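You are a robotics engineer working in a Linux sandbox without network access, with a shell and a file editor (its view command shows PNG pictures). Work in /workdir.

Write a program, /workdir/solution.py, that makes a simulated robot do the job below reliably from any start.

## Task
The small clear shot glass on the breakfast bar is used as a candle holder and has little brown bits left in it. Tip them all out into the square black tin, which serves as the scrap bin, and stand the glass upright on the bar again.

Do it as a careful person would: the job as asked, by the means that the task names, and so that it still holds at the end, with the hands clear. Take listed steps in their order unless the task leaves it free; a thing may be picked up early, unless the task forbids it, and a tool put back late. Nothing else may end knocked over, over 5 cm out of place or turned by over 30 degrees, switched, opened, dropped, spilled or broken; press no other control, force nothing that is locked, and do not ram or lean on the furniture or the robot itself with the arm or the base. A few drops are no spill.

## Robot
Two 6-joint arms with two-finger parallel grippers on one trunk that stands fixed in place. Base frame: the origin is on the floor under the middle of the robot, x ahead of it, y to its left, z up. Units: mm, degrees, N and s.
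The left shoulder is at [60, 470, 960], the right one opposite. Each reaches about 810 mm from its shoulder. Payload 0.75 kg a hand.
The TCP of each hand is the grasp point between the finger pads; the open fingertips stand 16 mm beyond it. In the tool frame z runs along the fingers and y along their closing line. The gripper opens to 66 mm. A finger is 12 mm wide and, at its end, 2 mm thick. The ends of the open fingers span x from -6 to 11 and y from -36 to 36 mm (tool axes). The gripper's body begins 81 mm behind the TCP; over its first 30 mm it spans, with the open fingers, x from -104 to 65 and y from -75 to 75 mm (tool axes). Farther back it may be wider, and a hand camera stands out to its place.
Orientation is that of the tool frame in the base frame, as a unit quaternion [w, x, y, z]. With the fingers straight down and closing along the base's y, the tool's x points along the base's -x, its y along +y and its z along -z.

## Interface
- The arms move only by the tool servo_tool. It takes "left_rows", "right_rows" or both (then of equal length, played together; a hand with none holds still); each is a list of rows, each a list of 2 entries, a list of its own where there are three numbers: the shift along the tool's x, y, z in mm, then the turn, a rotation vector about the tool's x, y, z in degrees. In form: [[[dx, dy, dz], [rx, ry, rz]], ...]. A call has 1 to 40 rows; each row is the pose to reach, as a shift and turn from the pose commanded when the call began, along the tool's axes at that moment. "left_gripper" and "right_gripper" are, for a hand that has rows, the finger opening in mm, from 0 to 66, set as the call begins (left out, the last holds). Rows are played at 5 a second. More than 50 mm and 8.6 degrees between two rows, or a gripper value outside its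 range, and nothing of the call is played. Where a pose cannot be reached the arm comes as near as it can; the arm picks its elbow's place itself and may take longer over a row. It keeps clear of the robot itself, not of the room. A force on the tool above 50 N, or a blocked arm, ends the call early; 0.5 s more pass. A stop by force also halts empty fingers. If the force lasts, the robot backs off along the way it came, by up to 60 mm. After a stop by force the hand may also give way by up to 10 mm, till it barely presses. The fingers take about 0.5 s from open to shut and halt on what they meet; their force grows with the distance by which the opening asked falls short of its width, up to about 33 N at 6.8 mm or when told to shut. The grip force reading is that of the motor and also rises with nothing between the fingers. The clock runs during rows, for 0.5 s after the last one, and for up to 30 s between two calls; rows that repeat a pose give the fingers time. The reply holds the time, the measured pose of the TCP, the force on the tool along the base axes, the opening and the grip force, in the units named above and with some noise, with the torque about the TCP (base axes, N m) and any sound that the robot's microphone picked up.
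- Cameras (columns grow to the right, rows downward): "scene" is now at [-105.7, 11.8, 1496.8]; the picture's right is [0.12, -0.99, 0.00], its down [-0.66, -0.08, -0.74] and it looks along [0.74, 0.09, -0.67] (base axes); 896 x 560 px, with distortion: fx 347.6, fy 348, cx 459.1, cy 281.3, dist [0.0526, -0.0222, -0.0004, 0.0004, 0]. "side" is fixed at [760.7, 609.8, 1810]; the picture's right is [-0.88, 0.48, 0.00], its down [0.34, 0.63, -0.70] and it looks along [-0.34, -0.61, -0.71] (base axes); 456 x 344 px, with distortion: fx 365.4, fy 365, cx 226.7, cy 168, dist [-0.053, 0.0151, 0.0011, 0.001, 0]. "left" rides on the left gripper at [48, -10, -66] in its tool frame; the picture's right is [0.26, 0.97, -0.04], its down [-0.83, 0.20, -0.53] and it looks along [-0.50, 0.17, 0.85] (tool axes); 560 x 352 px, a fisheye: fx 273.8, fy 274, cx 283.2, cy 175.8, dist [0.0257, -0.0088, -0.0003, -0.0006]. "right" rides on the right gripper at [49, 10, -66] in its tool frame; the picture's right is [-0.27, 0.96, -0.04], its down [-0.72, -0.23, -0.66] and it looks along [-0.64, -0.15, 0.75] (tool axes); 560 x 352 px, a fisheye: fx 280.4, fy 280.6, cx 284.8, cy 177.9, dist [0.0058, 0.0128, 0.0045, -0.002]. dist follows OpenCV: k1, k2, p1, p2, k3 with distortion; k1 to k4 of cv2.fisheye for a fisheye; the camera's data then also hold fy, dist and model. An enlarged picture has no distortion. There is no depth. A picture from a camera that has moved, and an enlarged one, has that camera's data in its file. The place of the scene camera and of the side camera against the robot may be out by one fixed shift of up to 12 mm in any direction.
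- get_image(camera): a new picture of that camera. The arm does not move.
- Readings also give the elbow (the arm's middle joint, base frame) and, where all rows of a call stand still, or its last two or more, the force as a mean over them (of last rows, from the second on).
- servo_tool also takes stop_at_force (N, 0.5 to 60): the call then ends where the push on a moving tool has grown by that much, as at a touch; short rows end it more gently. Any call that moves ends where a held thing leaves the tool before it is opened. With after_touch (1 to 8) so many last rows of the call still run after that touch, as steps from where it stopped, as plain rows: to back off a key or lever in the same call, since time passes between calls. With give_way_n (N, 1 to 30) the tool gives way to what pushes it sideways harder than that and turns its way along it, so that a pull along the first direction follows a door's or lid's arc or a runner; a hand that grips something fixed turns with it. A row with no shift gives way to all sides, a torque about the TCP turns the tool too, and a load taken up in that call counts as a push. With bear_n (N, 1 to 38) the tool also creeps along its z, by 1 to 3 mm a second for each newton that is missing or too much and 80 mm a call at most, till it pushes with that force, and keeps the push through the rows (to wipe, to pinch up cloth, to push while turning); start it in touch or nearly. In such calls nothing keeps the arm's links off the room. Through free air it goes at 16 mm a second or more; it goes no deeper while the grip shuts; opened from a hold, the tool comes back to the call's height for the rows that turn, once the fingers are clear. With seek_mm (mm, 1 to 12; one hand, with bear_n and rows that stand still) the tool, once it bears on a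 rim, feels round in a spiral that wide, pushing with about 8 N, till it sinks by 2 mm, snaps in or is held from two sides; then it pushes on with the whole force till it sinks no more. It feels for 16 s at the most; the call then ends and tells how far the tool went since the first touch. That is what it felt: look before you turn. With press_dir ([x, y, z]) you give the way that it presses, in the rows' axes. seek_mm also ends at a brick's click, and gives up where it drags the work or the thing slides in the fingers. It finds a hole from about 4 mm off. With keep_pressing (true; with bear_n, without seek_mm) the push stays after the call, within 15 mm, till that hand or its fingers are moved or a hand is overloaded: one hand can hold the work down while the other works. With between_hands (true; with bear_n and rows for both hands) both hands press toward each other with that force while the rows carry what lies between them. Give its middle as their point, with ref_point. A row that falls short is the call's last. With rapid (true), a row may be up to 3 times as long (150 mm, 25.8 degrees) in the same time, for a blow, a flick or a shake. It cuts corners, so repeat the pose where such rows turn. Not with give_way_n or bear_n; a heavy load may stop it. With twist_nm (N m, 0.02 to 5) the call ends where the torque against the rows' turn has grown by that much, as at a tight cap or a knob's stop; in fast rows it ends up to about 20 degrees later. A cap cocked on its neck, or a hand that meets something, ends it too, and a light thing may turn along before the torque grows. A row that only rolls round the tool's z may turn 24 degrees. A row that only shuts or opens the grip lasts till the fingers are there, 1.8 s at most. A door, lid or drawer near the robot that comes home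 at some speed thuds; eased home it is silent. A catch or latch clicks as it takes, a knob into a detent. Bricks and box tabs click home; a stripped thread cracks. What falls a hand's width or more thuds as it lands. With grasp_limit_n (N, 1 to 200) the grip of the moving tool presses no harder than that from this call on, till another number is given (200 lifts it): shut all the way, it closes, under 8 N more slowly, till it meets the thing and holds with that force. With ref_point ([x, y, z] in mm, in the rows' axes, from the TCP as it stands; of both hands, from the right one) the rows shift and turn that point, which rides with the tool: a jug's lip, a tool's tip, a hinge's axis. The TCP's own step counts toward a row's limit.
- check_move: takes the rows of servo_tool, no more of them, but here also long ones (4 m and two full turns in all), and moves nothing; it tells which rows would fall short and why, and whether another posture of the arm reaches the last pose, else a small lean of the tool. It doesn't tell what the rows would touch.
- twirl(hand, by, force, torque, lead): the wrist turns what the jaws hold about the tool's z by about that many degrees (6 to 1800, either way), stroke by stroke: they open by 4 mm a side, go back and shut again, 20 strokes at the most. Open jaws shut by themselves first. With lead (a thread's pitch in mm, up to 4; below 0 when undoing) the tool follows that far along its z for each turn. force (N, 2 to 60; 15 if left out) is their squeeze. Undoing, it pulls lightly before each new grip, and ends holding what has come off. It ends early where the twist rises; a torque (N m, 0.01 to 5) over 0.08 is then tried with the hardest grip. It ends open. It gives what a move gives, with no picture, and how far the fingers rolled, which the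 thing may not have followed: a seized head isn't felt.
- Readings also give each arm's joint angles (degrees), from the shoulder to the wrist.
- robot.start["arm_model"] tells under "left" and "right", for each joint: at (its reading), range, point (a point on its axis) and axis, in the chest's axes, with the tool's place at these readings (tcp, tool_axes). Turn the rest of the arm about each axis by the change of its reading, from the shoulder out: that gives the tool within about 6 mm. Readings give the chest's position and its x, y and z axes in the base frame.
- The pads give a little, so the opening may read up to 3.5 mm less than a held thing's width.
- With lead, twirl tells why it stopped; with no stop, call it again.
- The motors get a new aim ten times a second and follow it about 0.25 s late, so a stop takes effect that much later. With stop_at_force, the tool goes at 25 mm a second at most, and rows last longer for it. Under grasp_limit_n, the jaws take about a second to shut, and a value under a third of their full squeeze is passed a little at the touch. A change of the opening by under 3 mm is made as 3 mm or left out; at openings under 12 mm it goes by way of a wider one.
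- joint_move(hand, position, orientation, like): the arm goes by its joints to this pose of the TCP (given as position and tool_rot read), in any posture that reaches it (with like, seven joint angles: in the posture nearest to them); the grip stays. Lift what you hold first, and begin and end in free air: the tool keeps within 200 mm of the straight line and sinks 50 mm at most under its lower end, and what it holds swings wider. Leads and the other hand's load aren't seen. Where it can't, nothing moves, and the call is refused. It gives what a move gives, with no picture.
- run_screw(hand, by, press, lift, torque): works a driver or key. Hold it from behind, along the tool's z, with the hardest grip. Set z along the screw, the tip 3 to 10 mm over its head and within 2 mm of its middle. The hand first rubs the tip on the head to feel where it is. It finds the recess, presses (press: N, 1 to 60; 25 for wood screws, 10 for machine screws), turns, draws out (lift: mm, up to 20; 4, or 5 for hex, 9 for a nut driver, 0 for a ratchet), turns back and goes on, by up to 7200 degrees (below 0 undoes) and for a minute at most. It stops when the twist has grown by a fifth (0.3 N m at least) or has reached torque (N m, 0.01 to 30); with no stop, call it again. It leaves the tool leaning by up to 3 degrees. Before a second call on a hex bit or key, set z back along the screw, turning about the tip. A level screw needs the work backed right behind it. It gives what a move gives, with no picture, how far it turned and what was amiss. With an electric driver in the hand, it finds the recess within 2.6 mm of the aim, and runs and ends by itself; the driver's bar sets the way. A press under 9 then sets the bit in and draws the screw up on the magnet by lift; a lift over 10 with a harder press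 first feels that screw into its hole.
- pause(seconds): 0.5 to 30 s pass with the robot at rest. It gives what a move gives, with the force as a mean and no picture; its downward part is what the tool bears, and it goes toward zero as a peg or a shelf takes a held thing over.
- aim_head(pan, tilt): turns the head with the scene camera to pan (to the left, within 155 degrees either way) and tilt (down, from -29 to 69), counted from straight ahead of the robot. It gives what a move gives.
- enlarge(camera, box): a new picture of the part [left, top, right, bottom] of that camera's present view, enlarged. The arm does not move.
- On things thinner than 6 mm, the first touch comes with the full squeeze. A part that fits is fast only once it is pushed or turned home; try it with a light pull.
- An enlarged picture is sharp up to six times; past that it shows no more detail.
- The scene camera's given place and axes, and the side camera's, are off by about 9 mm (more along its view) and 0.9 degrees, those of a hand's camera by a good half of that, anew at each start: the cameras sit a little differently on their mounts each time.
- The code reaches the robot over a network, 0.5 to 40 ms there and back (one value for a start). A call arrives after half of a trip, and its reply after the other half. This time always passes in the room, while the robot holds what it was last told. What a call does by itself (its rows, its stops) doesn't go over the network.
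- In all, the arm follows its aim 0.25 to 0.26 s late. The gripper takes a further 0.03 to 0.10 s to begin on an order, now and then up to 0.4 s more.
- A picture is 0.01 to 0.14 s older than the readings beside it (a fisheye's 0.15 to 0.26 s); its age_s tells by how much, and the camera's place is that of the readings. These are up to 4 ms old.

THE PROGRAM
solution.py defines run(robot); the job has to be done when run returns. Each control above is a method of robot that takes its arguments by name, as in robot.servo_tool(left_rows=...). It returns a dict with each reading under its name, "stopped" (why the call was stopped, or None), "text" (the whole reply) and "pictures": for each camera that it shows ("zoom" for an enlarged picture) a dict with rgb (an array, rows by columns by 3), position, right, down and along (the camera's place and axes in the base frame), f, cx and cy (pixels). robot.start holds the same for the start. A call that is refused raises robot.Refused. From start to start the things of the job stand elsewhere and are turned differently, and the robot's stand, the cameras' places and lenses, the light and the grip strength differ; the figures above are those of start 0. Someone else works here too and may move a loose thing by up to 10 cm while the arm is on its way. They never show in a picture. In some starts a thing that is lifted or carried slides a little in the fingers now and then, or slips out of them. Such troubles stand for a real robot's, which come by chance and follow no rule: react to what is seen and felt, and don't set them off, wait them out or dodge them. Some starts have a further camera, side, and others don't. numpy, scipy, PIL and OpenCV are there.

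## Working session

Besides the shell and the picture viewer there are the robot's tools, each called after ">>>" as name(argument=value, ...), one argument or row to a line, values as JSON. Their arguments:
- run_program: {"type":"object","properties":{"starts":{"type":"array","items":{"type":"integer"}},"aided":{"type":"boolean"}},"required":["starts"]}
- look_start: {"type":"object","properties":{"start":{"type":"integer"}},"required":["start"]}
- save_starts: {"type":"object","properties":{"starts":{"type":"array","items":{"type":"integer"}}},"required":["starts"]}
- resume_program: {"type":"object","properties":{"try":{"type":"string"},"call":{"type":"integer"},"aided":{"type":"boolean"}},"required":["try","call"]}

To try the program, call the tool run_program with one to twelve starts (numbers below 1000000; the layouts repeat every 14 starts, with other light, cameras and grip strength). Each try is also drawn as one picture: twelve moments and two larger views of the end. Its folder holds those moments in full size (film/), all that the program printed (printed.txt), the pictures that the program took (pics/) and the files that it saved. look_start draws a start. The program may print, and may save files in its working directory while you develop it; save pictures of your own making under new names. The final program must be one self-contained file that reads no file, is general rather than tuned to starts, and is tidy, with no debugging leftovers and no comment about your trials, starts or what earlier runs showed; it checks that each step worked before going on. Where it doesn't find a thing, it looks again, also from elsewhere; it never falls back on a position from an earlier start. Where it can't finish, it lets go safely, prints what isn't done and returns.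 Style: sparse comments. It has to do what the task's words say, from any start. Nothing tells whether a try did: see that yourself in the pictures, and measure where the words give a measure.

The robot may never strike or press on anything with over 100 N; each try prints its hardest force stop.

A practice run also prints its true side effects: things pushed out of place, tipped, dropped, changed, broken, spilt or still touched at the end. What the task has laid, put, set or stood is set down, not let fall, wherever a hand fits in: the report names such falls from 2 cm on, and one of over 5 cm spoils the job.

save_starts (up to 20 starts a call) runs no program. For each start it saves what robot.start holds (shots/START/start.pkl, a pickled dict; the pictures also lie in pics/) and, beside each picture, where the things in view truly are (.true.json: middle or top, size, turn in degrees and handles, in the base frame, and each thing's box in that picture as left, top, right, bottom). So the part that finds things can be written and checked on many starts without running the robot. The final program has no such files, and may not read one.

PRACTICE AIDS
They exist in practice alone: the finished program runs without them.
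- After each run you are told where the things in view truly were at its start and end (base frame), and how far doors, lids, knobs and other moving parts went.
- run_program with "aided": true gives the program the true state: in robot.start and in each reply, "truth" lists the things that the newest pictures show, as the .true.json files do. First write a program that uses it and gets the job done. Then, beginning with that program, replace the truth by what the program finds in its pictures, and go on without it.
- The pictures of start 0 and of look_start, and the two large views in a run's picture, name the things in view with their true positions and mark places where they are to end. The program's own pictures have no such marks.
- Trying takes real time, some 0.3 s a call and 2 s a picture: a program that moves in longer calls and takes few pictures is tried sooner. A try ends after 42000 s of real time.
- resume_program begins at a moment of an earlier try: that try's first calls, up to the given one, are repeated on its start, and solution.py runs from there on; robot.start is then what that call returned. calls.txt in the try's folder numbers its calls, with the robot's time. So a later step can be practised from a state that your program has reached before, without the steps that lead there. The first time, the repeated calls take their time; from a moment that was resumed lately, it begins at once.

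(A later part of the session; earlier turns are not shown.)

```bash
cd /workdir && cat src/a_base.py src/b_things.py
```

```text
"""Empty the shot glass into the square tin and stand it on the bar again."""
from contextlib import suppress
from dataclasses import dataclass
from itertools import product

import cv2
import numpy as np
from scipy import ndimage
from scipy.optimize import least_squares, minimize
from scipy.spatial.transform import Rotation

UP = np.array([0.0, 0.0, 1.0])

# Usual sizes in mm: first guesses, scaled by what the cameras measure.
BAR_HEIGHT, BAR_THICKNESS = 910.0, 38.0
TIN_SIDE, TIN_FOOT, TIN_HEIGHT = 200.0, 186.0, 40.0
RIM_RADIUS, FOOT_RADIUS, GLASS_HEIGHT = 21.8, 16.5, 55.0

GRIP_POINT = np.array([2.0, 0.0, -3.0])  # where the glass's axis crosses the pads, tool frame
GRIP_FORCE = 33
OPEN = 66
POUR_TILT = 132


class Unfinished(Exception):
    """A step did not work."""


class Hopeless(Unfinished):
    """Another attempt would not help."""


def unit(v):
    v = np.asarray(v, float)
    return v / (np.linalg.norm(v, axis=-1, keepdims=True) + 1e-12)


def turn(axes, *degrees):
    return Rotation.from_euler(axes, degrees if len(axes) > 1 else degrees[0], degrees=True).as_matrix()


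def flat(degrees):
    a = np.radians(degrees)
    return np.stack([np.cos(a), np.sin(a), np.zeros_like(a)], -1)


def circle(n):
    return flat(np.arange(n) * 360 / n)


def bearing(v):
    return np.degrees(np.arctan2(v[1], v[0]))


def apart(a, b):
    return np.linalg.norm((a - b)[..., :2], axis=-1)


def at_height(p, z):
    return np.array([p[0], p[1], z], float)


def level_grid(centre, half, step):
    g = np.arange(-half, half + step / 2, step)
    return np.stack(np.meshgrid(g, g, [0], indexing="ij"), -1)[:, :, 0] + centre


def sample(img, uv):
    points = np.clip(uv, -1e4, 1e4).reshape(-1, 2).astype(np.float32)
    n = len(points)
    points = np.pad(points, ((0, -n % 256), (0, 0))).reshape(-1, 256, 2)
    out = cv2.remap(img, points, None, cv2.INTER_LINEAR, borderMode=cv2.BORDER_REPLICATE)
    return out.reshape(-1, *img.shape[2:])[:n].reshape(uv.shape[:-1] + img.shape[2:])


def blur(img, sigma):
    return cv2.GaussianBlur(img.astype(np.float32), (0, 0), sigma)


def disc(radius):
    return cv2.getStructuringElement(cv2.MORPH_ELLIPSE, (2 * round(radius) + 1,) * 2)


def fill_hull(mask, uv):
    hull = cv2.convexHull(np.round(np.clip(uv, -3e3, 3e3) * 16).astype(np.int32))
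    return cv2.fillConvexPoly(mask, hull, 1, shift=4)


class View:
    """A picture with its camera."""

    def __init__(self, picture, grey=None):
        self.rgb = np.ascontiguousarray(picture["rgb"], np.uint8)
        self.size = np.array(self.rgb.shape[1::-1])
        self.p = np.array(picture["position"], float)
        self.R = Rotation.from_matrix(np.c_[picture["right"], picture["down"], picture["along"]]).as_matrix()
        self.f = np.array([picture["f"], picture.get("fy", picture["f"])], float)
        self.c = np.array([picture["cx"], picture["cy"]], float)
        self.fisheye = picture.get("model") == "fisheye"
        self.dist = np.array(picture.get("dist", np.zeros(5)), float)
        self.log = np.log(blur(self.rgb, 0.7) + 8)
        self.hidden = np.zeros(self.rgb.shape[:2], np.uint8)
        # Tones are brightness, red over blue and red over green, the last two against the picture's grey.
        tones = blur(self.log, 0.8) @ np.float32([[1 / 3, 1, 1], [1 / 3, 0, -1], [1 / 3, -1, 0]])
        if grey is None:
            lit = tones[tones[..., 0] >= min(np.log(24), np.median(tones[..., 0]))]
            low, high = np.percentile(lit[:, 1], [4, 20])
            grey = np.median(lit[(lit[:, 1] >= low) & (lit[:, 1] <= high)], 0) * np.float32([0, 1, 1])
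        self.grey, self.tones = grey, tones - grey

    def project(self, points):
        x, y, z = np.moveaxis((points - self.p) @ self.R, -1, 0)
        k = self.dist
        if self.fisheye:
            r = np.hypot(x, y) + 1e-9
            angle = np.arctan2(r, z)
            s = np.minimum(angle, 1.4) ** 2
            gain = angle * (1 + s * (k[0] + s * (k[1] + s * (k[2] + s * k[3])))) / r
            return np.stack([x * gain, y * gain], -1) * self.f + self.c
        x, y = x / np.maximum(z, 1), y / np.maximum(z, 1)
        s = np.minimum(x * x + y * y, 2.6)
        gain = 1 + s * (k[0] + s * (k[1] + s * k[4])) + np.clip(2 * (k[2] * y + k[3] * x), -0.1, 0.1)
        return np.stack([x * gain + k[3] * s, y * gain + k[2] * s], -1) * self.f + self.c

    def look_up(self, img, points):
        return sample(img, self.project(points))

    def sees(self, points):
        uv = self.project(points)
        return ((uv >= 0) & (uv <= self.size - 1)).all(-1) & (sample(self.hidden, uv) == 0)

    def cast(self, points, z):
        """Where the lines of sight through these points meet the level z."""
        ray = points - self.p
        return self.p + ray * (z - self.p[2]) / ray[..., 2:]

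    def hide(self, solids):
        for points in solids:
            fill_hull(self.hidden, self.project(points))


@dataclass
class Tin:
    foot: np.ndarray
    yaw: float
    scale: float

    def outline(self):
        corners = flat(self.yaw + 45 + 90 * np.arange(4))[:, None] * np.sqrt(2)
        arcs = flat(self.yaw + 90 * np.arange(4)[:, None] + [0, 45, 90]) * 12
        rings = [corners * (side / 2 - 12) + arcs + z * UP for side, z in ((TIN_FOOT, 0), (TIN_SIDE, TIN_HEIGHT))]
        return self.foot + np.reshape(rings, (-1, 3)) * self.scale

    def outside(self, points):
        """Distance from the tin as seen from above, below zero within it."""
        out = np.abs((points - self.foot) @ turn("z", self.yaw))[..., :2] - TIN_SIDE / 2 * self.scale
        return np.linalg.norm(np.maximum(out, 0), axis=-1) + np.minimum(out.max(-1), 0)


@dataclass
class Glass:
    rim: np.ndarray
    scale: float
    axis: np.ndarray

    @property
    def foot(self):
        return self.rim - self.axis * GLASS_HEIGHT * self.scale

    @property
    def pitch(self):
        """Of a glass given in the tool frame: the fingers' pitch that holds it upright."""
        return np.degrees(np.arctan2(-self.axis[2], self.axis[0]))

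    def carried(self, p, R):
        return Glass(p + R @ self.rim, self.scale, R @ self.axis)

    def spokes(self, n):
        side = unit(np.cross(self.axis, [0.05, 1, 0.02]))
        return circle(n) @ np.array([side, np.cross(self.axis, side), self.axis])

    def outline(self, margin=0):
        spokes = self.spokes(12)
        return np.r_[self.rim + self.axis * margin + spokes * (RIM_RADIUS * self.scale + margin),
                     self.foot - self.axis * margin + spokes * (FOOT_RADIUS * self.scale + margin)]


def tin_and_wood(view, grid):
    """How much each grid point looks like dark grey metal, and like wood."""
    light, warm, _ = np.moveaxis(view.look_up(view.tones, grid), -1, 0)
    seen = view.sees(grid) & (light > np.log(11))
    wood = np.clip((warm - 0.08) / 0.12, 0, 1) * seen
    usual = np.median(light[wood > 0.9]) if (wood > 0.9).any() else light.max()
    metal = (1 - wood) * np.clip((usual + 0.45 - light) / 0.2, 0, 1) * seen
    return metal.astype(np.float32), wood.astype(np.float32), seen


def fit_tin(view, guess, sized):
    """Lay the tin's silhouette over the dark grey patch near the guess; also says how well it fits."""
    step, half = 2.0, 280
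    grid = level_grid(guess.foot, half, step)
    metal, wood, seen = tin_and_wood(view, grid)
    nearness = np.minimum(np.linalg.norm(guess.foot - view.p) / np.linalg.norm(grid - view.p, axis=-1), 1.6) ** 3
    vote = (2 * metal - 1) * seen * nearness

    def tin_at(v):
        return Tin(guess.foot + [v[0], v[1], 0], guess.yaw + v[2] / 2, guess.scale + (0 if sized else v[3] / 300))

    def silhouette(tin):
        cells = (view.cast(tin.outline(), guess.foot[2]) - grid[0, 0]) / step
        return fill_hull(np.zeros(seen.shape, np.uint8), cells[:, 1::-1])

    def misfit(v):
        return np.hypot(v[0], v[1]) - vote[silhouette(tin_at(v)) > 0].sum()

    simplex = np.r_[np.zeros((1, 4)), 20 * np.eye(4)]
    fits = [minimize(misfit, np.zeros(4), method="Nelder-Mead",
                     options=dict(initial_simplex=simplex + [0, 0, yaw, 0], xatol=0.5, fatol=3))
            for yaw in (0, -60, 60)]
    tin = tin_at(min(fits, key=lambda fit: fit.fun).x)
    shape = silhouette(tin)
    inside = (shape > 0) & seen
    border = (cv2.dilate(shape, disc(9)) > cv2.dilate(shape, disc(2))) & seen
    if inside.sum() < (0.08 if sized else 0.2) * shape.sum() or border.sum() < 300:
        return tin, 0.0
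    return tin, metal[inside].mean() * wood[border].mean()


def find_tin(view, bar_z=None):
    step = 6.0
    level = BAR_HEIGHT if bar_z is None else bar_z
    grid = level_grid(np.array([500, 0, level + TIN_HEIGHT / 2]), 1000, step)[90:290]
    metal, wood, _ = tin_and_wood(view, grid)
    patch = level_grid(np.zeros(3), 210, step)
    best, pick = np.zeros(metal.shape), np.zeros(metal.shape + (2,))
    for yaw, scale in product(range(0, 90, 10), (0.82, 0.94, 1.06, 1.2)):
        out = np.abs(patch @ turn("z", yaw)).max(-1) - TIN_SIDE / 2 * scale
        inner, band = out < -8, (out > 12) & (out < 36)
        score = cv2.filter2D(metal, -1, inner / inner.sum()) ** 2 * cv2.filter2D(wood, -1, band / band.sum())
        pick[score > best] = yaw, scale
        best = np.maximum(best, score)
    found = []
    for cell in peaks(best, 20, 3, 0.3):
        tin, quality = fit_tin(view, Tin(at_height(grid[cell], level), *pick[cell]), sized=False)
        if bar_z is None:
            # Slide along the line of sight till the tin's size suits the bar's height.
            scale = view.p[2] / ((view.p[2] - level) / tin.scale + BAR_HEIGHT)
            tin = Tin(view.cast(tin.foot, scale * BAR_HEIGHT), tin.yaw, scale)
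        if quality > 0.62 and 0.84 < tin.scale < 1.16:
            found.append((quality, tin))
    return max(found, key=lambda f: f[0])[1] if found else None


def peaks(score, spacing, count, least):
    cells = np.argwhere((score == ndimage.maximum_filter(score, 2 * spacing + 1)) & (score > least))
    return sorted(map(tuple, cells), key=lambda cell: -score[cell])[:count]


def rim_candidates(view, centre, half, step, scales, count):
    """Thin bright level rings of about the rim's size, the best first."""
    grid = level_grid(centre, half, step)
    pad = int(40 / step)
    img = np.pad(blur(view.look_up(view.log[..., 2], grid), 0.7 / step), pad, mode="edge")
    n = len(grid)

    def shifted(offset):
        i, j = np.round(offset[:2] / step).astype(int) + pad
        return img[i:i + n, j:j + n]

    scores = np.zeros((len(scales), n, n), np.float32)
    for (score, scale), way in product(zip(scores, scales), circle(24)):
        r = 0.93 * RIM_RADIUS * scale
        ridge = shifted(way * r) - np.maximum(shifted(way * (r - 4.5)), shifted(way * (r + 4.5)))
        score += np.clip(ridge / 0.15, -0.3, 1) / 24
    best = scores.max(0) * view.sees(grid)
    return [(best[cell], Glass(grid[cell], scales[scores[:, cell[0], cell[1]].argmax()], UP))
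            for cell in peaks(best, int(15 / step), count, 0.1)]


def fit_rim(view, guess):
    """The rim's outer edge in the plane of the guess, and the share of it that shows."""
    spokes, centre, radius = guess.spokes(60), guess.rim, RIM_RADIUS * guess.scale
    plane = spokes[[0, 15]]
    design = np.c_[spokes @ plane.T, np.ones(len(spokes))]
    gap = max(0.45, 1.1 * np.linalg.norm(centre - view.p) / view.f[0])

    def fall(radii):
        inner, outer = (view.look_up(view.log[..., 2], centre + spokes[:, None] * (radii[:, None] + d))
                        for d in (-gap, gap))
        return np.tanh((inner - outer) / 0.4)

    for reach in (3.0, 2.0, 1.2):
        offsets = np.linspace(-reach, reach, 41)
        edge = fall(radius + offsets) - 0.6 * fall(0.855 * (radius + offsets))
        clear, found = edge.max(1) > 0.2, offsets[edge.argmax(1)]
        if clear.sum() < 12:
            return guess, 0.0
        fit = least_squares(lambda v: design[clear] @ v - found[clear], np.zeros(3), loss="cauchy", f_scale=0.4)
        centre, radius = centre + fit.x[:2] @ plane, radius + fit.x[2]
    return Glass(centre, radius / RIM_RADIUS, guess.axis), (np.abs(fit.fun) < 0.55).sum() / len(spokes)


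def stands_out(view, glass):
    """Whether a thick foot, bare or under dark bits, shows below this rim, with wood around it."""
    foot = glass.foot + 10 * glass.axis + np.r_[4 * glass.spokes(4), 10 * glass.spokes(10)]
    nearby = view.look_up(view.tones, glass.foot + 36 * circle(20))
    wood = nearby[:, 1] > 0.14
    if wood.sum() < 4:
        return 0.0
    change = view.look_up(view.tones, foot) - np.median(nearby[wood], 0)
    unlike = np.maximum(-change[:, 0] / 0.45, -change[:, 1] / 0.2)
    return np.clip(unlike, 0, 1).mean() * min(1.0, wood.mean() / 0.7)


def glass_candidates(view, centre, half, step, scales):
    rated = [(score * stands_out(view, glass), glass)
             for score, glass in rim_candidates(view, centre, half, step, scales, 60)]
    return sorted(rated, key=lambda r: -r[0])


def glass_floor(view, glass):
    """Centre of the glass's pale floor as seen through its mouth, and the share that dark bits cover."""
    spokes, radius = glass.spokes(24), 0.9 * FOOT_RADIUS * glass.scale
    middle = glass.rim - 0.84 * GLASS_HEIGHT * glass.scale * glass.axis
    centres = middle + level_grid(np.zeros(3), 20, 0.8).reshape(-1, 3)[:, :2] @ spokes[[0, 6]]
    blue = view.log[..., 2]
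    inner, outer = (view.look_up(blue, centres[:, None] + spokes * r) for r in (radius - 1.5, radius + 2.5))
    score = np.clip((inner - outer) / 0.3, -1, 1).mean(1) - 2 * inner.std(1)
    centre = centres[score > score.max() - 0.03].mean(0)
    patch = level_grid(np.zeros(3), radius, 0.5).reshape(-1, 3)[:, :2]
    patch = patch[np.linalg.norm(patch, axis=1) < radius - 2.5]
    light = view.look_up(view.log.mean(-1), centre + patch @ spokes[[0, 6]])
    pale = np.median(view.look_up(view.log.mean(-1), glass.rim + spokes * 0.93 * RIM_RADIUS * glass.scale))
    return centre, (light < max(np.percentile(light, 75), pale - 0.3) - 0.5).mean()


def camera_error(views):
    """How far a hand's camera sits from its given place, by the outline of the open fingers (tool frame)."""
    edges = [((12.5, 45.7, -5), (7.9, 36.1, 17.4), 10), ((5.5, 33.3, 17.4), (-0.8, 33.3, 17.4), 4),
             ((-0.8, 33.3, 17.4), (-15.8, 37.5, -24), 12)]
    points, ways = [], []
    for side, (a, b, n) in product((1, -1), edges):
        line = np.linspace(a, b, n + 2)[1:-1] * [1, side, 1]
        points.append(line)
        ways.append(np.tile(side * unit(line[1] - line[0]), (n, 1)))
    points, ways = np.concatenate(points), np.concatenate(ways)

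    def contrast(view, shifts, width):
        along = unit(view.project(points + ways) - view.project(points))
        across = width * np.c_[-along[:, 1], along[:, 0]]
        uv = view.project(points - shifts[:, None])
        outer, inner = sample(view.log, uv + across), sample(view.log, uv - across)
        return np.tanh((outer - inner)[..., 0] / 0.7).mean(-1)

    shift = np.zeros(3)
    for reach, n, width in ((13, 13, 5), (3.6, 7, 2.5), (1.8, 7, 1.5), (0.9, 7, 1.2)):
        steps = np.array(list(product(np.linspace(-reach, reach, n), repeat=3))) * [1, 1, 1.6]
        shifts = shift + steps @ views[0].R.T
        score = np.mean([contrast(view, shifts, width) for view in views], 0)
        shift = shifts[score.argmax()]
    return shift if score.max() > 0.2 else np.zeros(3)
```

```bash
cd /workdir && cat src/c_bar.py src/d_arm.py src/z_dev.py build.sh
```

```text
def bare_wood(view, known):
    """Pixels coloured like the bar at the known points."""
    tones = blur(view.tones, 1.0)
    samples = view.look_up(tones, known[view.sees(known)])
    light, warm, ruddy = np.median(samples[samples[:, 1] >= np.median(samples[:, 1]) - 0.05], 0)
    off_hue = np.abs(tones[..., 2] - tones[..., 1] * ruddy / warm)
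    wood = ((tones[..., 1] > 0.35 * warm) & (tones[..., 1] < warm + 0.4) & (off_hue < 0.06)
            & (tones[..., 0] > light - 0.9) & (tones[..., 0] < light + 0.42))
    wood = cv2.morphologyEx(wood.astype(np.uint8), cv2.MORPH_CLOSE, disc(1))
    return cv2.morphologyEx(wood, cv2.MORPH_OPEN, disc(2))


def bar_edges(view, feet, shoulders):
    """The edges between the things' feet and the robot, each as inward normal and offset."""
    step, z = 3.0, feet[0, 2]
    grid = level_grid((feet.min(0) + feet.max(0)) / 2, 480, step)
    woodiness = blur(view.look_up(view.tones, grid) @ [-1.2, 3.5, 3.5], 1.0)
    slope = np.stack(np.gradient(woodiness), -1)
    size = np.linalg.norm(slope, axis=-1)
    use = ndimage.binary_erosion(view.sees(grid), iterations=3) & (size > 0.04)
    points, ways, weights = grid[use], unit(slope[use]), np.minimum(size[use], 0.2)

    def best_line(angle):
        normal = flat(angle)
        start = (feet @ normal).min() + 10
        depth = ((start - points @ normal) / step).astype(int)
        take = (ways @ normal[:2] > 0.93) & (depth >= 0) & (depth < 130)
        votes = np.convolve(np.bincount(depth[take], weights[take], 130), [1, 2, 2, 2, 1], "same")
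        offsets = start - (np.arange(130) + 0.5) * step
        votes[offsets < min(s @ normal for s in shoulders)] = 0
        return votes.max(), angle, offsets[votes.argmax()]

    first = max(best_line(angle) for angle in range(360))
    second = max(best_line(first[1] + side + d) for side in (-90, 90) for d in range(-3, 4))
    edges = []
    for votes, angle, offset in (first, second):
        if votes > 70:
            # Seen from outside, the wood ends at the lower edge of the top.
            beyond = max(0.0, offset - view.p @ flat(angle))
            edges.append((flat(angle), offset + beyond * BAR_THICKNESS / (view.p[2] - z)))
    return edges


class Bar:
    """The bar top: its edges, and how tall the things on it may be."""
    STEP = 5.0

    def __init__(self, view, tin, glass, shoulders):
        self.z = tin.foot[2]
        self.grid = level_grid(at_height((tin.foot + glass.foot) / 2, self.z), 650, self.STEP)
        feet = np.r_[tin.outline()[:12], at_height(glass.foot, self.z) + FOOT_RADIUS * circle(8)]
        self.edges = bar_edges(view, feet, shoulders)
        known = np.concatenate([feet[-1] + r * circle(24) for r in (60, 80, 100)] + [tin.foot + 160 * circle(24)])
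        wood = bare_wood(view, known[self.inset(known) > 10])
        excused = fill_hull(np.zeros_like(wood), view.project(tin.outline()))
        excused = fill_hull(cv2.dilate(excused, disc(5)), view.project(glass.outline(5))) | view.hidden
        solid = ((wood | excused) == 0).astype(np.uint8)
        standing, heights = self.inset(self.grid) > 12, np.zeros(self.grid.shape[:2], np.float32)
        for height in range(0, 120, 8):
            points = self.grid + height * UP
            standing &= (view.look_up(solid, points) > 0) & view.sees(points)
            heights += 8 * standing
        self.heights = cv2.dilate(heights, disc(2))
        self.room = self.STEP * ndimage.distance_transform_edt((heights == 0) & view.sees(self.grid))

    def inset(self, points):
        return np.min([points @ normal - offset for normal, offset in self.edges]
                      + [np.full(points.shape[:-1], 999)], 0)

    def read(self, layer, points):
        cells = np.clip(np.round((points - self.grid[0, 0]) / self.STEP).astype(int), 0, len(layer) - 1)
        return layer[cells[..., 0], cells[..., 1]]


def attitude(heading, pitch, roll=0.0):
    """Tool axes with the fingers along the heading and pitched down; at roll 0 the camera is on top."""
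    return turn("ZYZ", heading, 90 + pitch, 180 + roll)


def between(start, end, speed, spin):
    """Evenly spaced poses after start, up to end."""
    (p0, R0), (p1, R1) = start, end
    swing = Rotation.from_matrix(R0.T @ R1).as_rotvec()
    steps = int(max(np.linalg.norm(p1 - p0) / speed, np.degrees(np.linalg.norm(swing)) / spin)) + 1
    return [(p0 + (p1 - p0) * share, R0 @ Rotation.from_rotvec(swing * share).as_matrix())
            for share in np.linspace(0, 1, steps + 1)[1:]]


def hand_solids(opening, camera):
    """Points on the fingers, the rail, the bracket opposite the camera, the camera and the wrist (tool frame)."""
    half = opening / 2
    finger = np.r_[np.linspace((-2, half, 17), (-30, half + 8, -65), 5),
                   np.linspace((8, half + 3, 17), (22, half + 30, -55), 5)]
    rail = list(product((-24, 24), np.linspace(-75, 75, 7), (-80, -102)))
    bracket = [(x, y, z) for x, z in ((-60, -80), (-98, -97), (-108, -119), (-70, -135)) for y in (-22, 0, 22)]
    eye = camera + np.array(list(product((-8, 18), (-13, 13), (2, -22))))
    wrist = list(product((-32, 32), (-32, 32), (-125, -170, -215)))
    return [np.array(s, float) for s in (finger, finger * [1, -1, 1], rail, bracket, eye, wrist)]


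class Arm:
    """One arm. Its postures are: waist, upper arm's rise, elbow's bend, forearm's twist, wrist's bend and roll."""
    LOW = np.array([-140, 10, 17, -168, 12, -171])
    HIGH = np.array([140, 150, 150, 168, 122, 171])
    EASE = np.array([20, 3, 25, 30, 25, 12])
    TUCKED = np.array([0, 100, 62, 0, 100, 0])

    def __init__(self, robot, hand):
        self.robot, self.hand = robot, hand
        model = robot.start["arm_model"][hand]
        points = np.array(model["point"] + [model["tcp"]], float) + robot.start["chest position"]
        self.shoulder = points[1]
        self.upper, self.fore, self.palm = np.linalg.norm(np.diff(points[[1, 3, 5, 7]], axis=0), axis=1)
        self.held = None
        self.read(robot.start)
        self.command = self.target = (self.p, self.R)
        # Friction leaves each joint short of its command, by one amount going down and another going up.
        self.leads = np.array([[0, -0.1, -1.0, 0, 0, 0], [0, 1.2, 0.1, 0, 0, 0]])
        self.rising = np.full(6, 0.5)
        self.finger_views, self.camera_shift = [], np.zeros(3)
        self.camera = self.in_tool_frame(robot.start["pictures"][hand]).p

    def read(self, reply):
        w, x, y, z = reply[self.hand + "_tool_rot"]
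        self.p, self.R = np.array(reply[self.hand + "_position"]), Rotation.from_quat([x, y, z, w]).as_matrix()
        self.opening, self.elbow = reply[self.hand + "_gripper_width"], np.array(reply[self.hand + "_elbow"])

    def posture(self, p, R):
        d = p - self.palm * R[:, 2] - self.shoulder
        bend = np.arccos(np.clip((d @ d - self.upper ** 2 - self.fore ** 2) / (2 * self.upper * self.fore), -1, 1))
        rise = np.arctan2(d[2], np.hypot(*d[:2])) + np.arctan2(np.sin(bend), self.upper / self.fore + np.cos(bend))
        rise, bend = np.degrees([rise, bend])
        wrist = turn("ZY", bearing(d), bend - rise).T @ R @ turn("y", -90)
        return np.r_[bearing(d), rise, bend, Rotation.from_matrix(wrist).as_euler("XYX", degrees=True)]

    def elbow_and_wrist(self, q):
        elbow = self.shoulder + self.upper * turn("ZY", q[0], -q[1])[:, 0]
        return elbow, elbow + self.fore * turn("ZY", q[0], q[2] - q[1])[:, 0]

    def pose(self, q):
        R = turn("ZY", q[0], q[2] - q[1]) @ turn("XYX", *q[3:]) @ turn("y", 90)
        return self.elbow_and_wrist(q)[1] + self.palm * R[:, 2], R

    def strain(self, p, R):
        """Zero for an easy posture, growing toward the joints' ends and infinite past them."""
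        q = self.posture(p, R)
        spare = np.minimum(q - self.LOW, self.HIGH - q)
        return np.inf if spare.min() < 0 else 3 * (np.maximum(0, 1 - spare / self.EASE) ** 2).sum()

    def within_reach(self, p, R):
        """The place p, drawn level toward the shoulder if it lies too far out."""
        d = p - self.palm * R[:, 2] - self.shoulder
        longest = (self.upper + self.fore) * np.cos(np.radians(self.LOW[2] - 1) / 2)
        return p - flat(bearing(d)) * max(0.0, np.hypot(*d[:2]) - np.sqrt(longest ** 2 - d[2] ** 2))

    def solids(self, margin=18):
        ball = np.r_[circle(8), circle(8)[:, [0, 2, 1]], circle(8)[:, [2, 0, 1]]]
        elbow, wrist = self.elbow_and_wrist(self.posture(self.p, self.R))
        parts = [([self.shoulder, elbow], 45), ([elbow, wrist], 60)]
        parts += [(self.p + s @ self.R.T, margin) for s in hand_solids(self.opening, self.camera)]
        return [(np.array(points)[:, None] + radius * ball).reshape(-1, 3) for points, radius in parts]

    def send(self, poses, **options):
        """Play these poses; says whether all of them were played."""
        p0, R0 = self.command
        rows = [[((p - p0) @ R0).tolist(), Rotation.from_matrix(R0.T @ R).as_rotvec(degrees=True).tolist()]
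                for p, R in poses]
        reply = self.robot.servo_tool(**{self.hand + "_rows": rows}, **options)
        self.read(reply)
        played = not reply["stopped"] and "as far as the arm can" not in reply["text"]
        self.command = poses[-1] if played else (self.p, self.R)
        if not played:
            self.target = self.command
        if self.held and self.opening < 22:
            self.held = None
            raise Unfinished("the glass slipped out of the fingers")
        return played

    def play(self, postures, speed, spin):
        """Go through these postures, by at most speed mm and spin degrees a row."""
        last, poses, run = self.posture(self.p, self.R), [self.command], np.zeros(6)
        for q in postures:
            step = q - last
            run = np.where(step * run < 0, step, run + step)
            self.rising = np.clip(self.rising + step / 0.5, 0, 1)
            aim = q + self.leads[0] + self.rising * (self.leads[1] - self.leads[0])
            aim[2] = max(aim[2], self.LOW[2] - 3)  # a straight elbow could fold the wrong way
            poses += between(poses[-1], self.pose(aim), speed, spin)
            last = q
        poses = poses[1:] + poses[-1:]
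        self.target = self.pose(last)
        for first in range(0, len(poses), 40):
            if not self.send(poses[first:first + 40], rapid=spin > 8.6):
                raise Unfinished(f"the {self.hand} arm was stopped on its way")
        return aim - self.posture(self.p, self.R), run

    def follow(self, path, speed=25, spin=7):
        """Move through free air along straight lines, and learn the joints' lag from where they end."""
        poses = [self.target]
        for pose in path:
            poses += between(poses[-1], pose, 0.8 * speed, 0.92 * spin)
        self.learn(*self.play([self.posture(self.within_reach(p, R), R) for p, R in poses[1:]], speed, spin))

    def learn(self, lag, run):
        for joint in np.flatnonzero(np.abs(run) > 0.5):
            way = int(run[joint] > 0)
            self.leads[way, joint] += 0.7 * (np.clip(lag[joint], -3, 3) - self.leads[way, joint])

    def reach(self, p, R, speed=25, tolerance=3.0):
        self.follow([(p, R)], speed)
        goal = self.posture(*self.target)
        for _ in range(4):
            if np.linalg.norm(self.target[0] - self.p) < tolerance:
                break
            self.leads += 0.6 * np.clip(goal - self.posture(self.p, self.R), -0.8, 0.8) * [1 - self.rising, self.rising]
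            self.play([goal], speed, 7)

    def swing(self, goal):
        """Go joint by joint to a posture."""
        start = self.posture(self.p, self.R)
        steps = int(np.abs((goal - start) * [1.3, 1.5, 1.2, 0.6, 0.6, 0.6]).sum() / 7) + 1
        self.learn(*self.play(np.linspace(start, goal, steps + 1)[1:], 48, 8.4))

    def tuck(self, waist=None):
        """Draw the hand up and in, above everything on the bar, and then turn the waist."""
        now = self.posture(self.p, self.R)
        tucked = np.r_[now[0], self.TUCKED[1:]]
        if self.elbow[2] < self.elbow_and_wrist(now)[0][2] - 25:
            p, R = self.pose(tucked)
            self.read(self.robot.joint_move(hand=self.hand, position=p.tolist(),
                                            orientation=np.roll(Rotation.from_matrix(R).as_quat(), 1).tolist(),
                                            like=[-now[0], -21, 0, 73, 0, 100, 0]))
            self.command = self.target = (self.p, self.R)
        elif np.abs(now - tucked).max() > 6:
            self.swing(tucked)
        if waist is not None and abs(waist - now[0]) > 3:
            self.swing(np.r_[waist, self.TUCKED[1:]])

    def grip(self, opening):
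        self.send([self.command] * 3, **{self.hand + "_gripper": opening}, grasp_limit_n=GRIP_FORCE)

    def in_tool_frame(self, picture):
        view = View(picture)
        view.p, view.R = (view.p - self.p) @ self.R, self.R.T @ view.R
        return view

    def look(self):
        if not self.held:
            self.read(self.robot.pause(seconds=0.5))
        picture = self.robot.get_image(camera=self.hand)["pictures"][self.hand]
        if self.opening > OPEN - 1.5 and len(self.finger_views) < 3:
            self.finger_views.append(self.in_tool_frame(picture))
            self.camera_shift = camera_error(self.finger_views)
            self.camera = self.finger_views[0].p + self.camera_shift
        view = View(picture)
        view.p = view.p + self.R @ self.camera_shift
        return view


import pickle, builtins
_run = run
def run(robot):
    log, out, places, clock = [], open("dbg.txt", "w"), {}, [0]
    def dbg(*a):
        if a and str(a[0]).startswith("DBG"):
            builtins.print("%3d %5.1f" % (len(log), clock[0]), str(a[0])[4:], *a[1:], file=out, flush=True)
        else:
            builtins.print(*a); builtins.print("%3d %5.1f" % (len(log), clock[0]), "PRINT", *a, file=out, flush=True)
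    globals()["print"] = dbg
    np.set_printoptions(suppress=True, legacy="1.25")
    def note(r):
        for o in r.get("truth", []):
            c = np.array(o["centre"][:2]); was = places.setdefault(o["name"], c)
            if o["name"] == "shot glass": dbg("DBG    true", o["centre"][:2], o["foot_top_z"], o["tilt"])
            elif o["name"] in ("brownie tin", "teaspoon", "tealight", "bean ramekin", "berry bowl", "water jug") and np.linalg.norm(c - was) > 2.5:
                dbg("DBG MOVED", o["name"], was, c); places[o["name"]] = c
    note(robot.start)
    if "brownie tin" in places: dbg("DBG truetin", places["brownie tin"])
    class Spy:
        start, Refused = robot.start, robot.Refused
        def __getattr__(self, name):
            def call(**kw):
                r = getattr(robot, name)(**kw)
                clock[0] = r.get("t", clock[0])
                log.append((name, kw, {k: v for k, v in r.items() if k != "pictures"}))
                for line in r["text"].split("\n"):
                    if name in ("servo_tool", "pause") and not line.startswith(("t:", "left_", "right_", "chest", "head", "left joints", "right joints")): dbg("DBG TEXT", line[:200])
                if name == "get_image": note(r)
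                return r
            return call
    try:
        pickle.dump(robot.start, open("start.pkl", "wb"))
        _run(Spy())
    finally:
        pickle.dump(log, open("log.pkl", "wb"))
cd /workdir
if [ "$1" = final ]; then cat src/[a-e]_*.py | grep -v 'print("DBG' > solution.py; else cat src/[a-e]_*.py src/z_dev.py > solution.py; fi
cat src/[a-e]_*.py > dev/sol.py
python3 -m py_compile solution.py
```

```bash
cd /workdir && cat -n src/e_job.py | sed -n 1,270p
```

```text
     1	
     2	
     3	@dataclass
     4	class Plan:
     5	    """Who takes the glass and how; with a spot, only to stand it there for the other arm."""
     6	    cost: float
     7	    arm: Arm
     8	    pitch: float
     9	    slant: float
    10	    spot: np.ndarray = None
    11	
    12	    def continues(self, begun):
    13	        return bool(begun and begun.arm is self.arm and begun.slant * self.slant > 0)
    14	
    15	
    16	def cheapest(options):
    17	    return min(options, key=lambda option: option[0], default=(np.inf, None))
    18	
    19	
    20	def around(points, radius):
    21	    return points + np.r_[np.zeros((1, 3)), radius * circle(6)][:, None]
    22	
    23	
    24	def slant_of(arm, p, R):
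    25	    return (bearing(R[:, 2]) - bearing(p - arm.shoulder) + 180) % 360 - 180
    26	
    27	
    28	def firm(held):
    29	    """Whether the pads lie well between rim and foot, and near the glass's axis."""
    30	    offset = held.rim - GRIP_POINT
    31	    return 10 < offset @ held.axis < 36 * held.scale and np.linalg.norm(np.cross(offset, held.axis)) < 11
    32	
    33	
    34	class Job:
    35	    PITCHES = {45: 0, 42: 0.5, 39: 1, 36: 1.5, 27: 7}  # with their cost: flatter fingers reach farther but clear less
    36	    SLANTS = np.array([9, 14, 22, 32, 45, 60, 75])  # the fingers' heading against the line from the shoulder
    37	
    38	    def __init__(self, robot):
    39	        self.robot = robot
    40	        self.arms = [Arm(robot, "left"), Arm(robot, "right")]
    41	        self.scene_shift = np.zeros(3)
    42	        self.tin = self.glass = self.bar = self.bar_z = self.overview = self.spotted = self.own_pixels = None
    43	        self.homes, self.trail, self.way_back = {}, [], []
    44	        self.emptied = self.standing = False
    45	
    46	    # Finding things
    47	
    48	    def scene(self):
    49	        view = View(self.robot.get_image(camera="scene")["pictures"]["scene"])
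    50	        view.p += self.scene_shift
    51	        for arm in self.arms:
    52	            view.hide(arm.solids())
    53	        return view
    54	
    55	    def close_up(self, view, point):
    56	        half = np.array([80, 50])
    57	        corner = np.clip(view.project(point) - half, 0, view.size - 2 * half).astype(int)
    58	        box = np.r_[corner, corner + 2 * half].tolist()
    59	        zoom = View(self.robot.enlarge(camera="scene", box=box)["pictures"]["zoom"], view.grey)
    60	        zoom.p += self.scene_shift
    61	        return zoom
    62	
    63	    def aim_head(self, pan, tilt):
    64	        self.robot.aim_head(pan=float(pan), tilt=float(tilt))
    65	        self.robot.pause(seconds=0.5)
    66	
    67	    def spot_glass(self, view, tin, near, within):
    68	        scale = tin.scale
    69	        level = tin.foot[2] + GLASS_HEIGHT * scale
    70	        for score, rough in glass_candidates(view, at_height(near, level), within, 1.5, scale * np.array([0.96, 1.04]))[:4]:
    71	            if score < 0.12:
    72	                break
    73	            zoom = self.close_up(view, rough.rim - 25 * UP)
    74	            for score, guess in glass_candidates(zoom, rough.rim, 25, 0.6, scale * np.linspace(0.88, 1.12, 7))[:1]:
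    75	                glass, shown = fit_rim(zoom, guess)
    76	                print("DBG spot", rough.rim.round(), round(score, 2), round(shown, 2), round(glass.scale / scale, 3))
    77	                if score > 0.3 and shown > 0.5:
    78	                    return Glass(glass.rim, scale, UP)
    79	        return None
    80	
    81	    def survey(self):
    82	        """Find the tin and the glass, if need be with the head and the arms turned elsewhere."""
    83	        for outward, pan in ((None, None), (0, None), (35, 0), (35, -40), (35, 40), (-35, -45), (-35, 45), (75, -20), (75, 20)):
    84	            if outward is not None:
    85	                for arm in self.arms:
    86	                    arm.tuck(outward * np.sign(arm.shoulder[1]))
    87	            if pan is not None:
    88	                self.aim_head(pan, 42)
    89	            view = self.scene()
    90	            tin = find_tin(view, self.bar_z)
    91	            glass = tin and self.spot_glass(view, tin, tin.foot, 750)
    92	            if glass:
    93	                self.overview, self.tin, self.spotted, self.glass = view, tin, glass, glass
    94	                return self.map_bar(np.zeros(3))
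    95	        raise Hopeless("the glass was not found standing on the bar" if tin else "the tin was not found")
    96	
    97	    def map_bar(self, shift):
    98	        """Map the bar from the last survey, with the scene camera moved by this much."""
    99	        self.scene_shift += shift
   100	        self.overview.p += shift
   101	        self.tin.foot = self.tin.foot + shift
   102	        self.spotted = self.spotted.carried(shift, np.eye(3))
   103	        self.bar = Bar(self.overview, self.tin, self.spotted, [arm.shoulder for arm in self.arms])
   104	        print("DBG map tin", self.tin.foot.round(), round(self.tin.yaw), round(self.tin.scale, 3), "glass", self.spotted.rim.round(), "shift", self.scene_shift.round())
   105	
   106	    def sight_glass(self, arm, near, within):
   107	        """The glass's rim in the hand's camera, with the place it was seen from."""
   108	        view = arm.look()
   109	        for score, guess in glass_candidates(view, near.rim, within, 0.9, near.scale * np.linspace(0.8, 1.2, 11))[:3]:
   110	            glass, shown = fit_rim(view, guess)
   111	            print("DBG sight", glass.rim.round(1), round(score, 2), round(shown, 2), round(glass.scale, 3))
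   112	            if score > 0.1 and shown > 0.5 and score + shown > 0.9:
   113	                return view.p, (glass.rim - view.p) / glass.scale
   114	        return None
   115	
   116	    # Planning
   117	
   118	    def ground(self, points, tallest=np.inf):
   119	        """How high the bar and what stands on it reach under these points."""
   120	        things = np.minimum(self.bar.read(self.bar.heights, points), tallest)
   121	        tin = np.interp(self.tin.outside(points), (-34, -22, 10, 11), (0.25, 1, 1, 0)) * TIN_HEIGHT * self.tin.scale
   122	        return self.bar.z + np.maximum(things, tin) - 40 * (self.bar.inset(points) < -25) * (tin == 0)
   123	
   124	    def hand_points(self, arm, R, opening):
   125	        return np.concatenate(hand_solids(opening, arm.camera)) @ R.T
   126	
   127	    def grip_pose(self, arm, glass, pitch, slant):
   128	        R = attitude(bearing(glass.rim - arm.shoulder) + slant, pitch)
   129	        depth = np.interp(pitch, (36, 45), (0.32, 0.40)) * GLASS_HEIGHT * glass.scale
   130	        return glass.rim - depth * UP - R @ GRIP_POINT, R
   131	
   132	    def pose_cost(self, arm, p, R):
   133	        strain, points = arm.strain(p, R), p + self.hand_points(arm, R, OPEN)
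   134	        if np.isinf(strain) or ((points[:, 2] < self.bar.z + 3) & (self.bar.inset(points) > -25)).any():
   135	            return np.inf
   136	        points = around(points, 12)
   137	        sunk = np.clip(self.ground(points) + 14 - points[..., 2], 0, 40).max(1)
   138	        return strain + sunk[0] / 5 + sunk.max() / 15
   139	
   140	    def best_slant(self, arm, glass, pitch, side):
   141	        return cheapest((self.pose_cost(arm, *self.grip_pose(arm, glass, pitch, slant)) + abs(slant) / 150, slant)
   142	                        for slant in side * self.SLANTS)
   143	
   144	    def lowest_over(self, arm, held, place, R, berth):
   145	        """The pose over this place at which hand and glass clear all that lies within the berth of them."""
   146	        points = np.r_[self.hand_points(arm, R, 40), held.outline() @ R.T]
   147	        rise = self.ground(place + around(points, berth), tallest=65).max(0) - self.bar.z
   148	        gap = 16 + np.clip(rise, 0, 10 + 0.06 * np.linalg.norm(points, axis=1))
   149	        return at_height(place, self.bar.z + (rise + gap - points[:, 2]).max()), R
   150	
   151	    def carry_path(self, arm, p, R):
   152	        """The lowest way for the upright glass to this pose, bending round things where that helps."""
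   153	        start, options = arm.target[0], []
   154	        slants = [slant_of(arm, *pose) for pose in (arm.target, (p, R))]
   155	        shares = np.linspace(0, 1, int(max(apart(start, p) / 20, abs(slants[1] - slants[0]) / 6)) + 2)
   156	        for bend in (0, -0.15, 0.15, -0.3, 0.3):
   157	            places = start + np.outer(shares, p - start) + np.outer(bend * np.sin(np.pi * shares), np.cross(UP, p - start))
   158	            path = [self.lowest_over(arm, arm.held, q, attitude(bearing(q - arm.shoulder) + slant, arm.held.pitch), 25)
   159	                    for q, slant in zip(places, np.interp(shares, (0, 1), slants))]
   160	            heights = np.maximum([q[2] for q, _ in path], self.bar.z + 98 * (self.tin.outside(places) < 0))
   161	            heights = ndimage.maximum_filter1d(heights, 3)
   162	            strain = np.minimum([arm.strain(*pose) for pose in path], 30)
   163	            cost = (heights + 5 * strain + 3 * np.maximum(0, 45 - self.bar.inset(places))).mean() + 35 * abs(bend)
   164	            options.append((cost, [(at_height(q, z), turned) for (q, turned), z in zip(path, heights)]))
   165	        return cheapest(options)[1]
   166	
   167	    def pour_path(self, arm, held, slant, beyond, tilt, steps):
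   168	        """Roll the glass over toward the wrist, then raise the fingers to tip it on."""
   169	        heading = bearing(self.tin.foot - arm.shoulder) + slant
   170	        place, over = self.tin.foot + beyond * flat(heading), -180 * np.sign(slant)
   171	        turns = [(held.pitch, roll) for roll in np.linspace(0, over, 2 * steps + 1)]
   172	        turns += [(pitch, over) for pitch in np.linspace(held.pitch, 180 - tilt - held.pitch, steps + 1)[1:]]
   173	        path = [self.lowest_over(arm, held, place, attitude(heading, *angles), 8) for angles in turns]
   174	        heights = ndimage.maximum_filter1d([max(p[2], self.bar.z + 84) for p, _ in path], 3 if steps > 3 else 1)
   175	        return [(at_height(p, z), R) for (p, R), z in zip(path, heights)]
   176	
   177	    def best_pour(self, arm, held, side, tilt=POUR_TILT):
   178	        options = []
   179	        if apart(self.tin.foot, arm.shoulder) < 820:
   180	            for slant, beyond in product(side * self.SLANTS[1:], (36, 22, 8, -6)):
   181	                path = self.pour_path(arm, held, slant, beyond, tilt, 2)
   182	                landing = self.tin.foot + (beyond - 38) * flat(bearing(path[0][1][:, 2]))
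   183	                risk = (max(0.0, 90 + self.tin.outside(landing)) / 15) ** 2 + max(0.0, path[-1][0][2] - self.bar.z - 118) / 15
   184	                options.append((max(self.pose_cost(arm, *pose) for pose in path) + risk + abs(slant) / 150, slant, beyond))
   185	        return cheapest(options)
   186	
   187	    def room_at(self, points):
   188	        return np.min([self.bar.read(self.bar.room, points), self.tin.outside(points) - 10, self.bar.inset(points)], 0)
   189	
   190	    def relay_spots(self):
   191	        grid = self.bar.grid[::2, ::2].reshape(-1, 3)
   192	        far, room = np.max([apart(grid, arm.shoulder) for arm in self.arms], 0), self.room_at(grid)
   193	        tight = (np.maximum(0, 66 - room) / 14) ** 2
   194	        order = [i for i in np.argsort(tight + np.maximum(0, far - 700) / 8) if far[i] < 780 and room[i] > 38]
   195	        return [(tight[i], grid[i]) for i in order[:16]]
   196	
   197	    def plan(self, begun=None):
   198	        direct, giving, pouring = [], {}, {}
   199	        for key in product(self.arms, self.PITCHES, (1, -1)):
   200	            arm, pitch, side = key
   201	            p, R = self.grip_pose(arm, self.glass, pitch, 0)
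   202	            held = self.glass.carried(-p @ R, R.T)
   203	            pouring[key] = self.PITCHES[pitch] + (0 if self.emptied else self.best_pour(arm, held, side)[0])
   204	            cost, slant = giving[key] = self.best_slant(arm, self.glass, pitch, side)
   205	            direct.append(Plan(cost + pouring[key], arm, pitch, slant))
   206	        plans = [plan for plan in direct if np.isfinite(plan.cost)]
   207	        for tight, spot in [] if plans or self.emptied or not self.bar.edges else self.relay_spots():
   208	            there = self.glass.carried(spot - self.glass.foot, np.eye(3))
   209	            taking = {arm: np.inf for arm in self.arms}
   210	            for (arm, pitch, side), cost in pouring.items():
   211	                if np.isfinite(cost):
   212	                    farther = there.carried(12 * flat(bearing(spot - arm.shoulder)), np.eye(3))
   213	                    taking[arm] = min(taking[arm], cost + self.best_slant(arm, farther, pitch, side)[0])
   214	            for (arm, pitch, side), (cost, slant) in giving.items():
   215	                total = cost + self.PITCHES[pitch] + taking[self.other(arm)] + tight
   216	                if np.isfinite(total):
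   217	                    plans.append(Plan(total + self.best_slant(arm, there, pitch, side)[0], arm, pitch, slant, spot))
   218	        cost, plan = cheapest((plan.cost - 2 * plan.continues(begun), plan) for plan in plans)
   219	        if np.isinf(cost):
   220	            raise Hopeless("the glass or the tin is out of reach")
   221	        print("DBG plan", round(plan.cost, 1), plan.arm.hand, plan.pitch, plan.slant, plan.spot)
   222	        return plan
   223	
   224	    # Taking the glass
   225	
   226	    def other(self, arm):
   227	        return self.arms[self.arms[0] is arm]
   228	
   229	    def make_way(self, idle):
   230	        work = np.linspace(self.glass.foot, self.tin.foot, 5)
   231	        if apart(work, idle.p).min() < 330:
   232	            waists = np.sign(idle.shoulder[1]) * np.array([0, 25, 50, 75])
   233	            gaps = [apart(work, idle.pose(np.r_[waist, idle.TUCKED[1:]])[0]).min() for waist in waists]
   234	            idle.tuck(waists[np.argmax(np.minimum(gaps, 380))])
   235	
   236	    def hover(self, plan):
   237	        arm = plan.arm
   238	        p, R = self.grip_pose(arm, self.glass, plan.pitch, plan.slant)
   239	        above = arm.posture(arm.within_reach(p + 135 * UP, R) - 12 * flat(bearing(p - arm.shoulder)), R)
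   240	        self.make_way(self.other(arm))
   241	        if apart(arm.p, p) > 150 or abs(above[5] - arm.posture(arm.p, arm.R)[5]) > 100:
   242	            arm.tuck(above[0])
   243	        arm.swing(above)
   244	
   245	    def locate(self, sightings):
   246	        """The rim's place and size from sightings at several heights; the last one counts for the place."""
   247	        rows = [[1 / 2.0, -ray[2] / 2.0, eye[2] / 2.0] for eye, ray in sightings]
   248	        rows = np.array(rows + [[1 / 30, -(BAR_HEIGHT + GLASS_HEIGHT) / 30, 0]])
   249	        scale = np.linalg.lstsq(rows[:, :2], rows[:, 2], rcond=None)[0][1]
   250	        eye, ray = sightings[-1]
   251	        return Glass(eye + scale * ray, scale, UP)
   252	
   253	    def align_scene(self):
   254	        """Shift the scene camera so that it agrees with the hand's camera about the glass."""
   255	        shift = self.glass.rim - self.spotted.rim
   256	        if np.linalg.norm(self.scene_shift + shift) > 85:
   257	            raise Unfinished("the glass is not where it was")
   258	        self.map_bar(shift)
   259	        self.bar_z = self.bar.z
   260	
   261	    def approach(self):
   262	        plan = self.plan()
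   263	        for _ in range(3):
   264	            self.hover(plan)
   265	            sighting = self.sight_glass(plan.arm, self.glass, 150)
   266	            if not sighting:
   267	                raise Unfinished("the hand's camera does not see the glass")
   268	            self.glass = self.locate([sighting])
   269	            if apart(self.glass.rim, self.spotted.rim) > 25:
   270	                again = self.spot_glass(self.scene(), self.tin, self.spotted.rim, 20)
```

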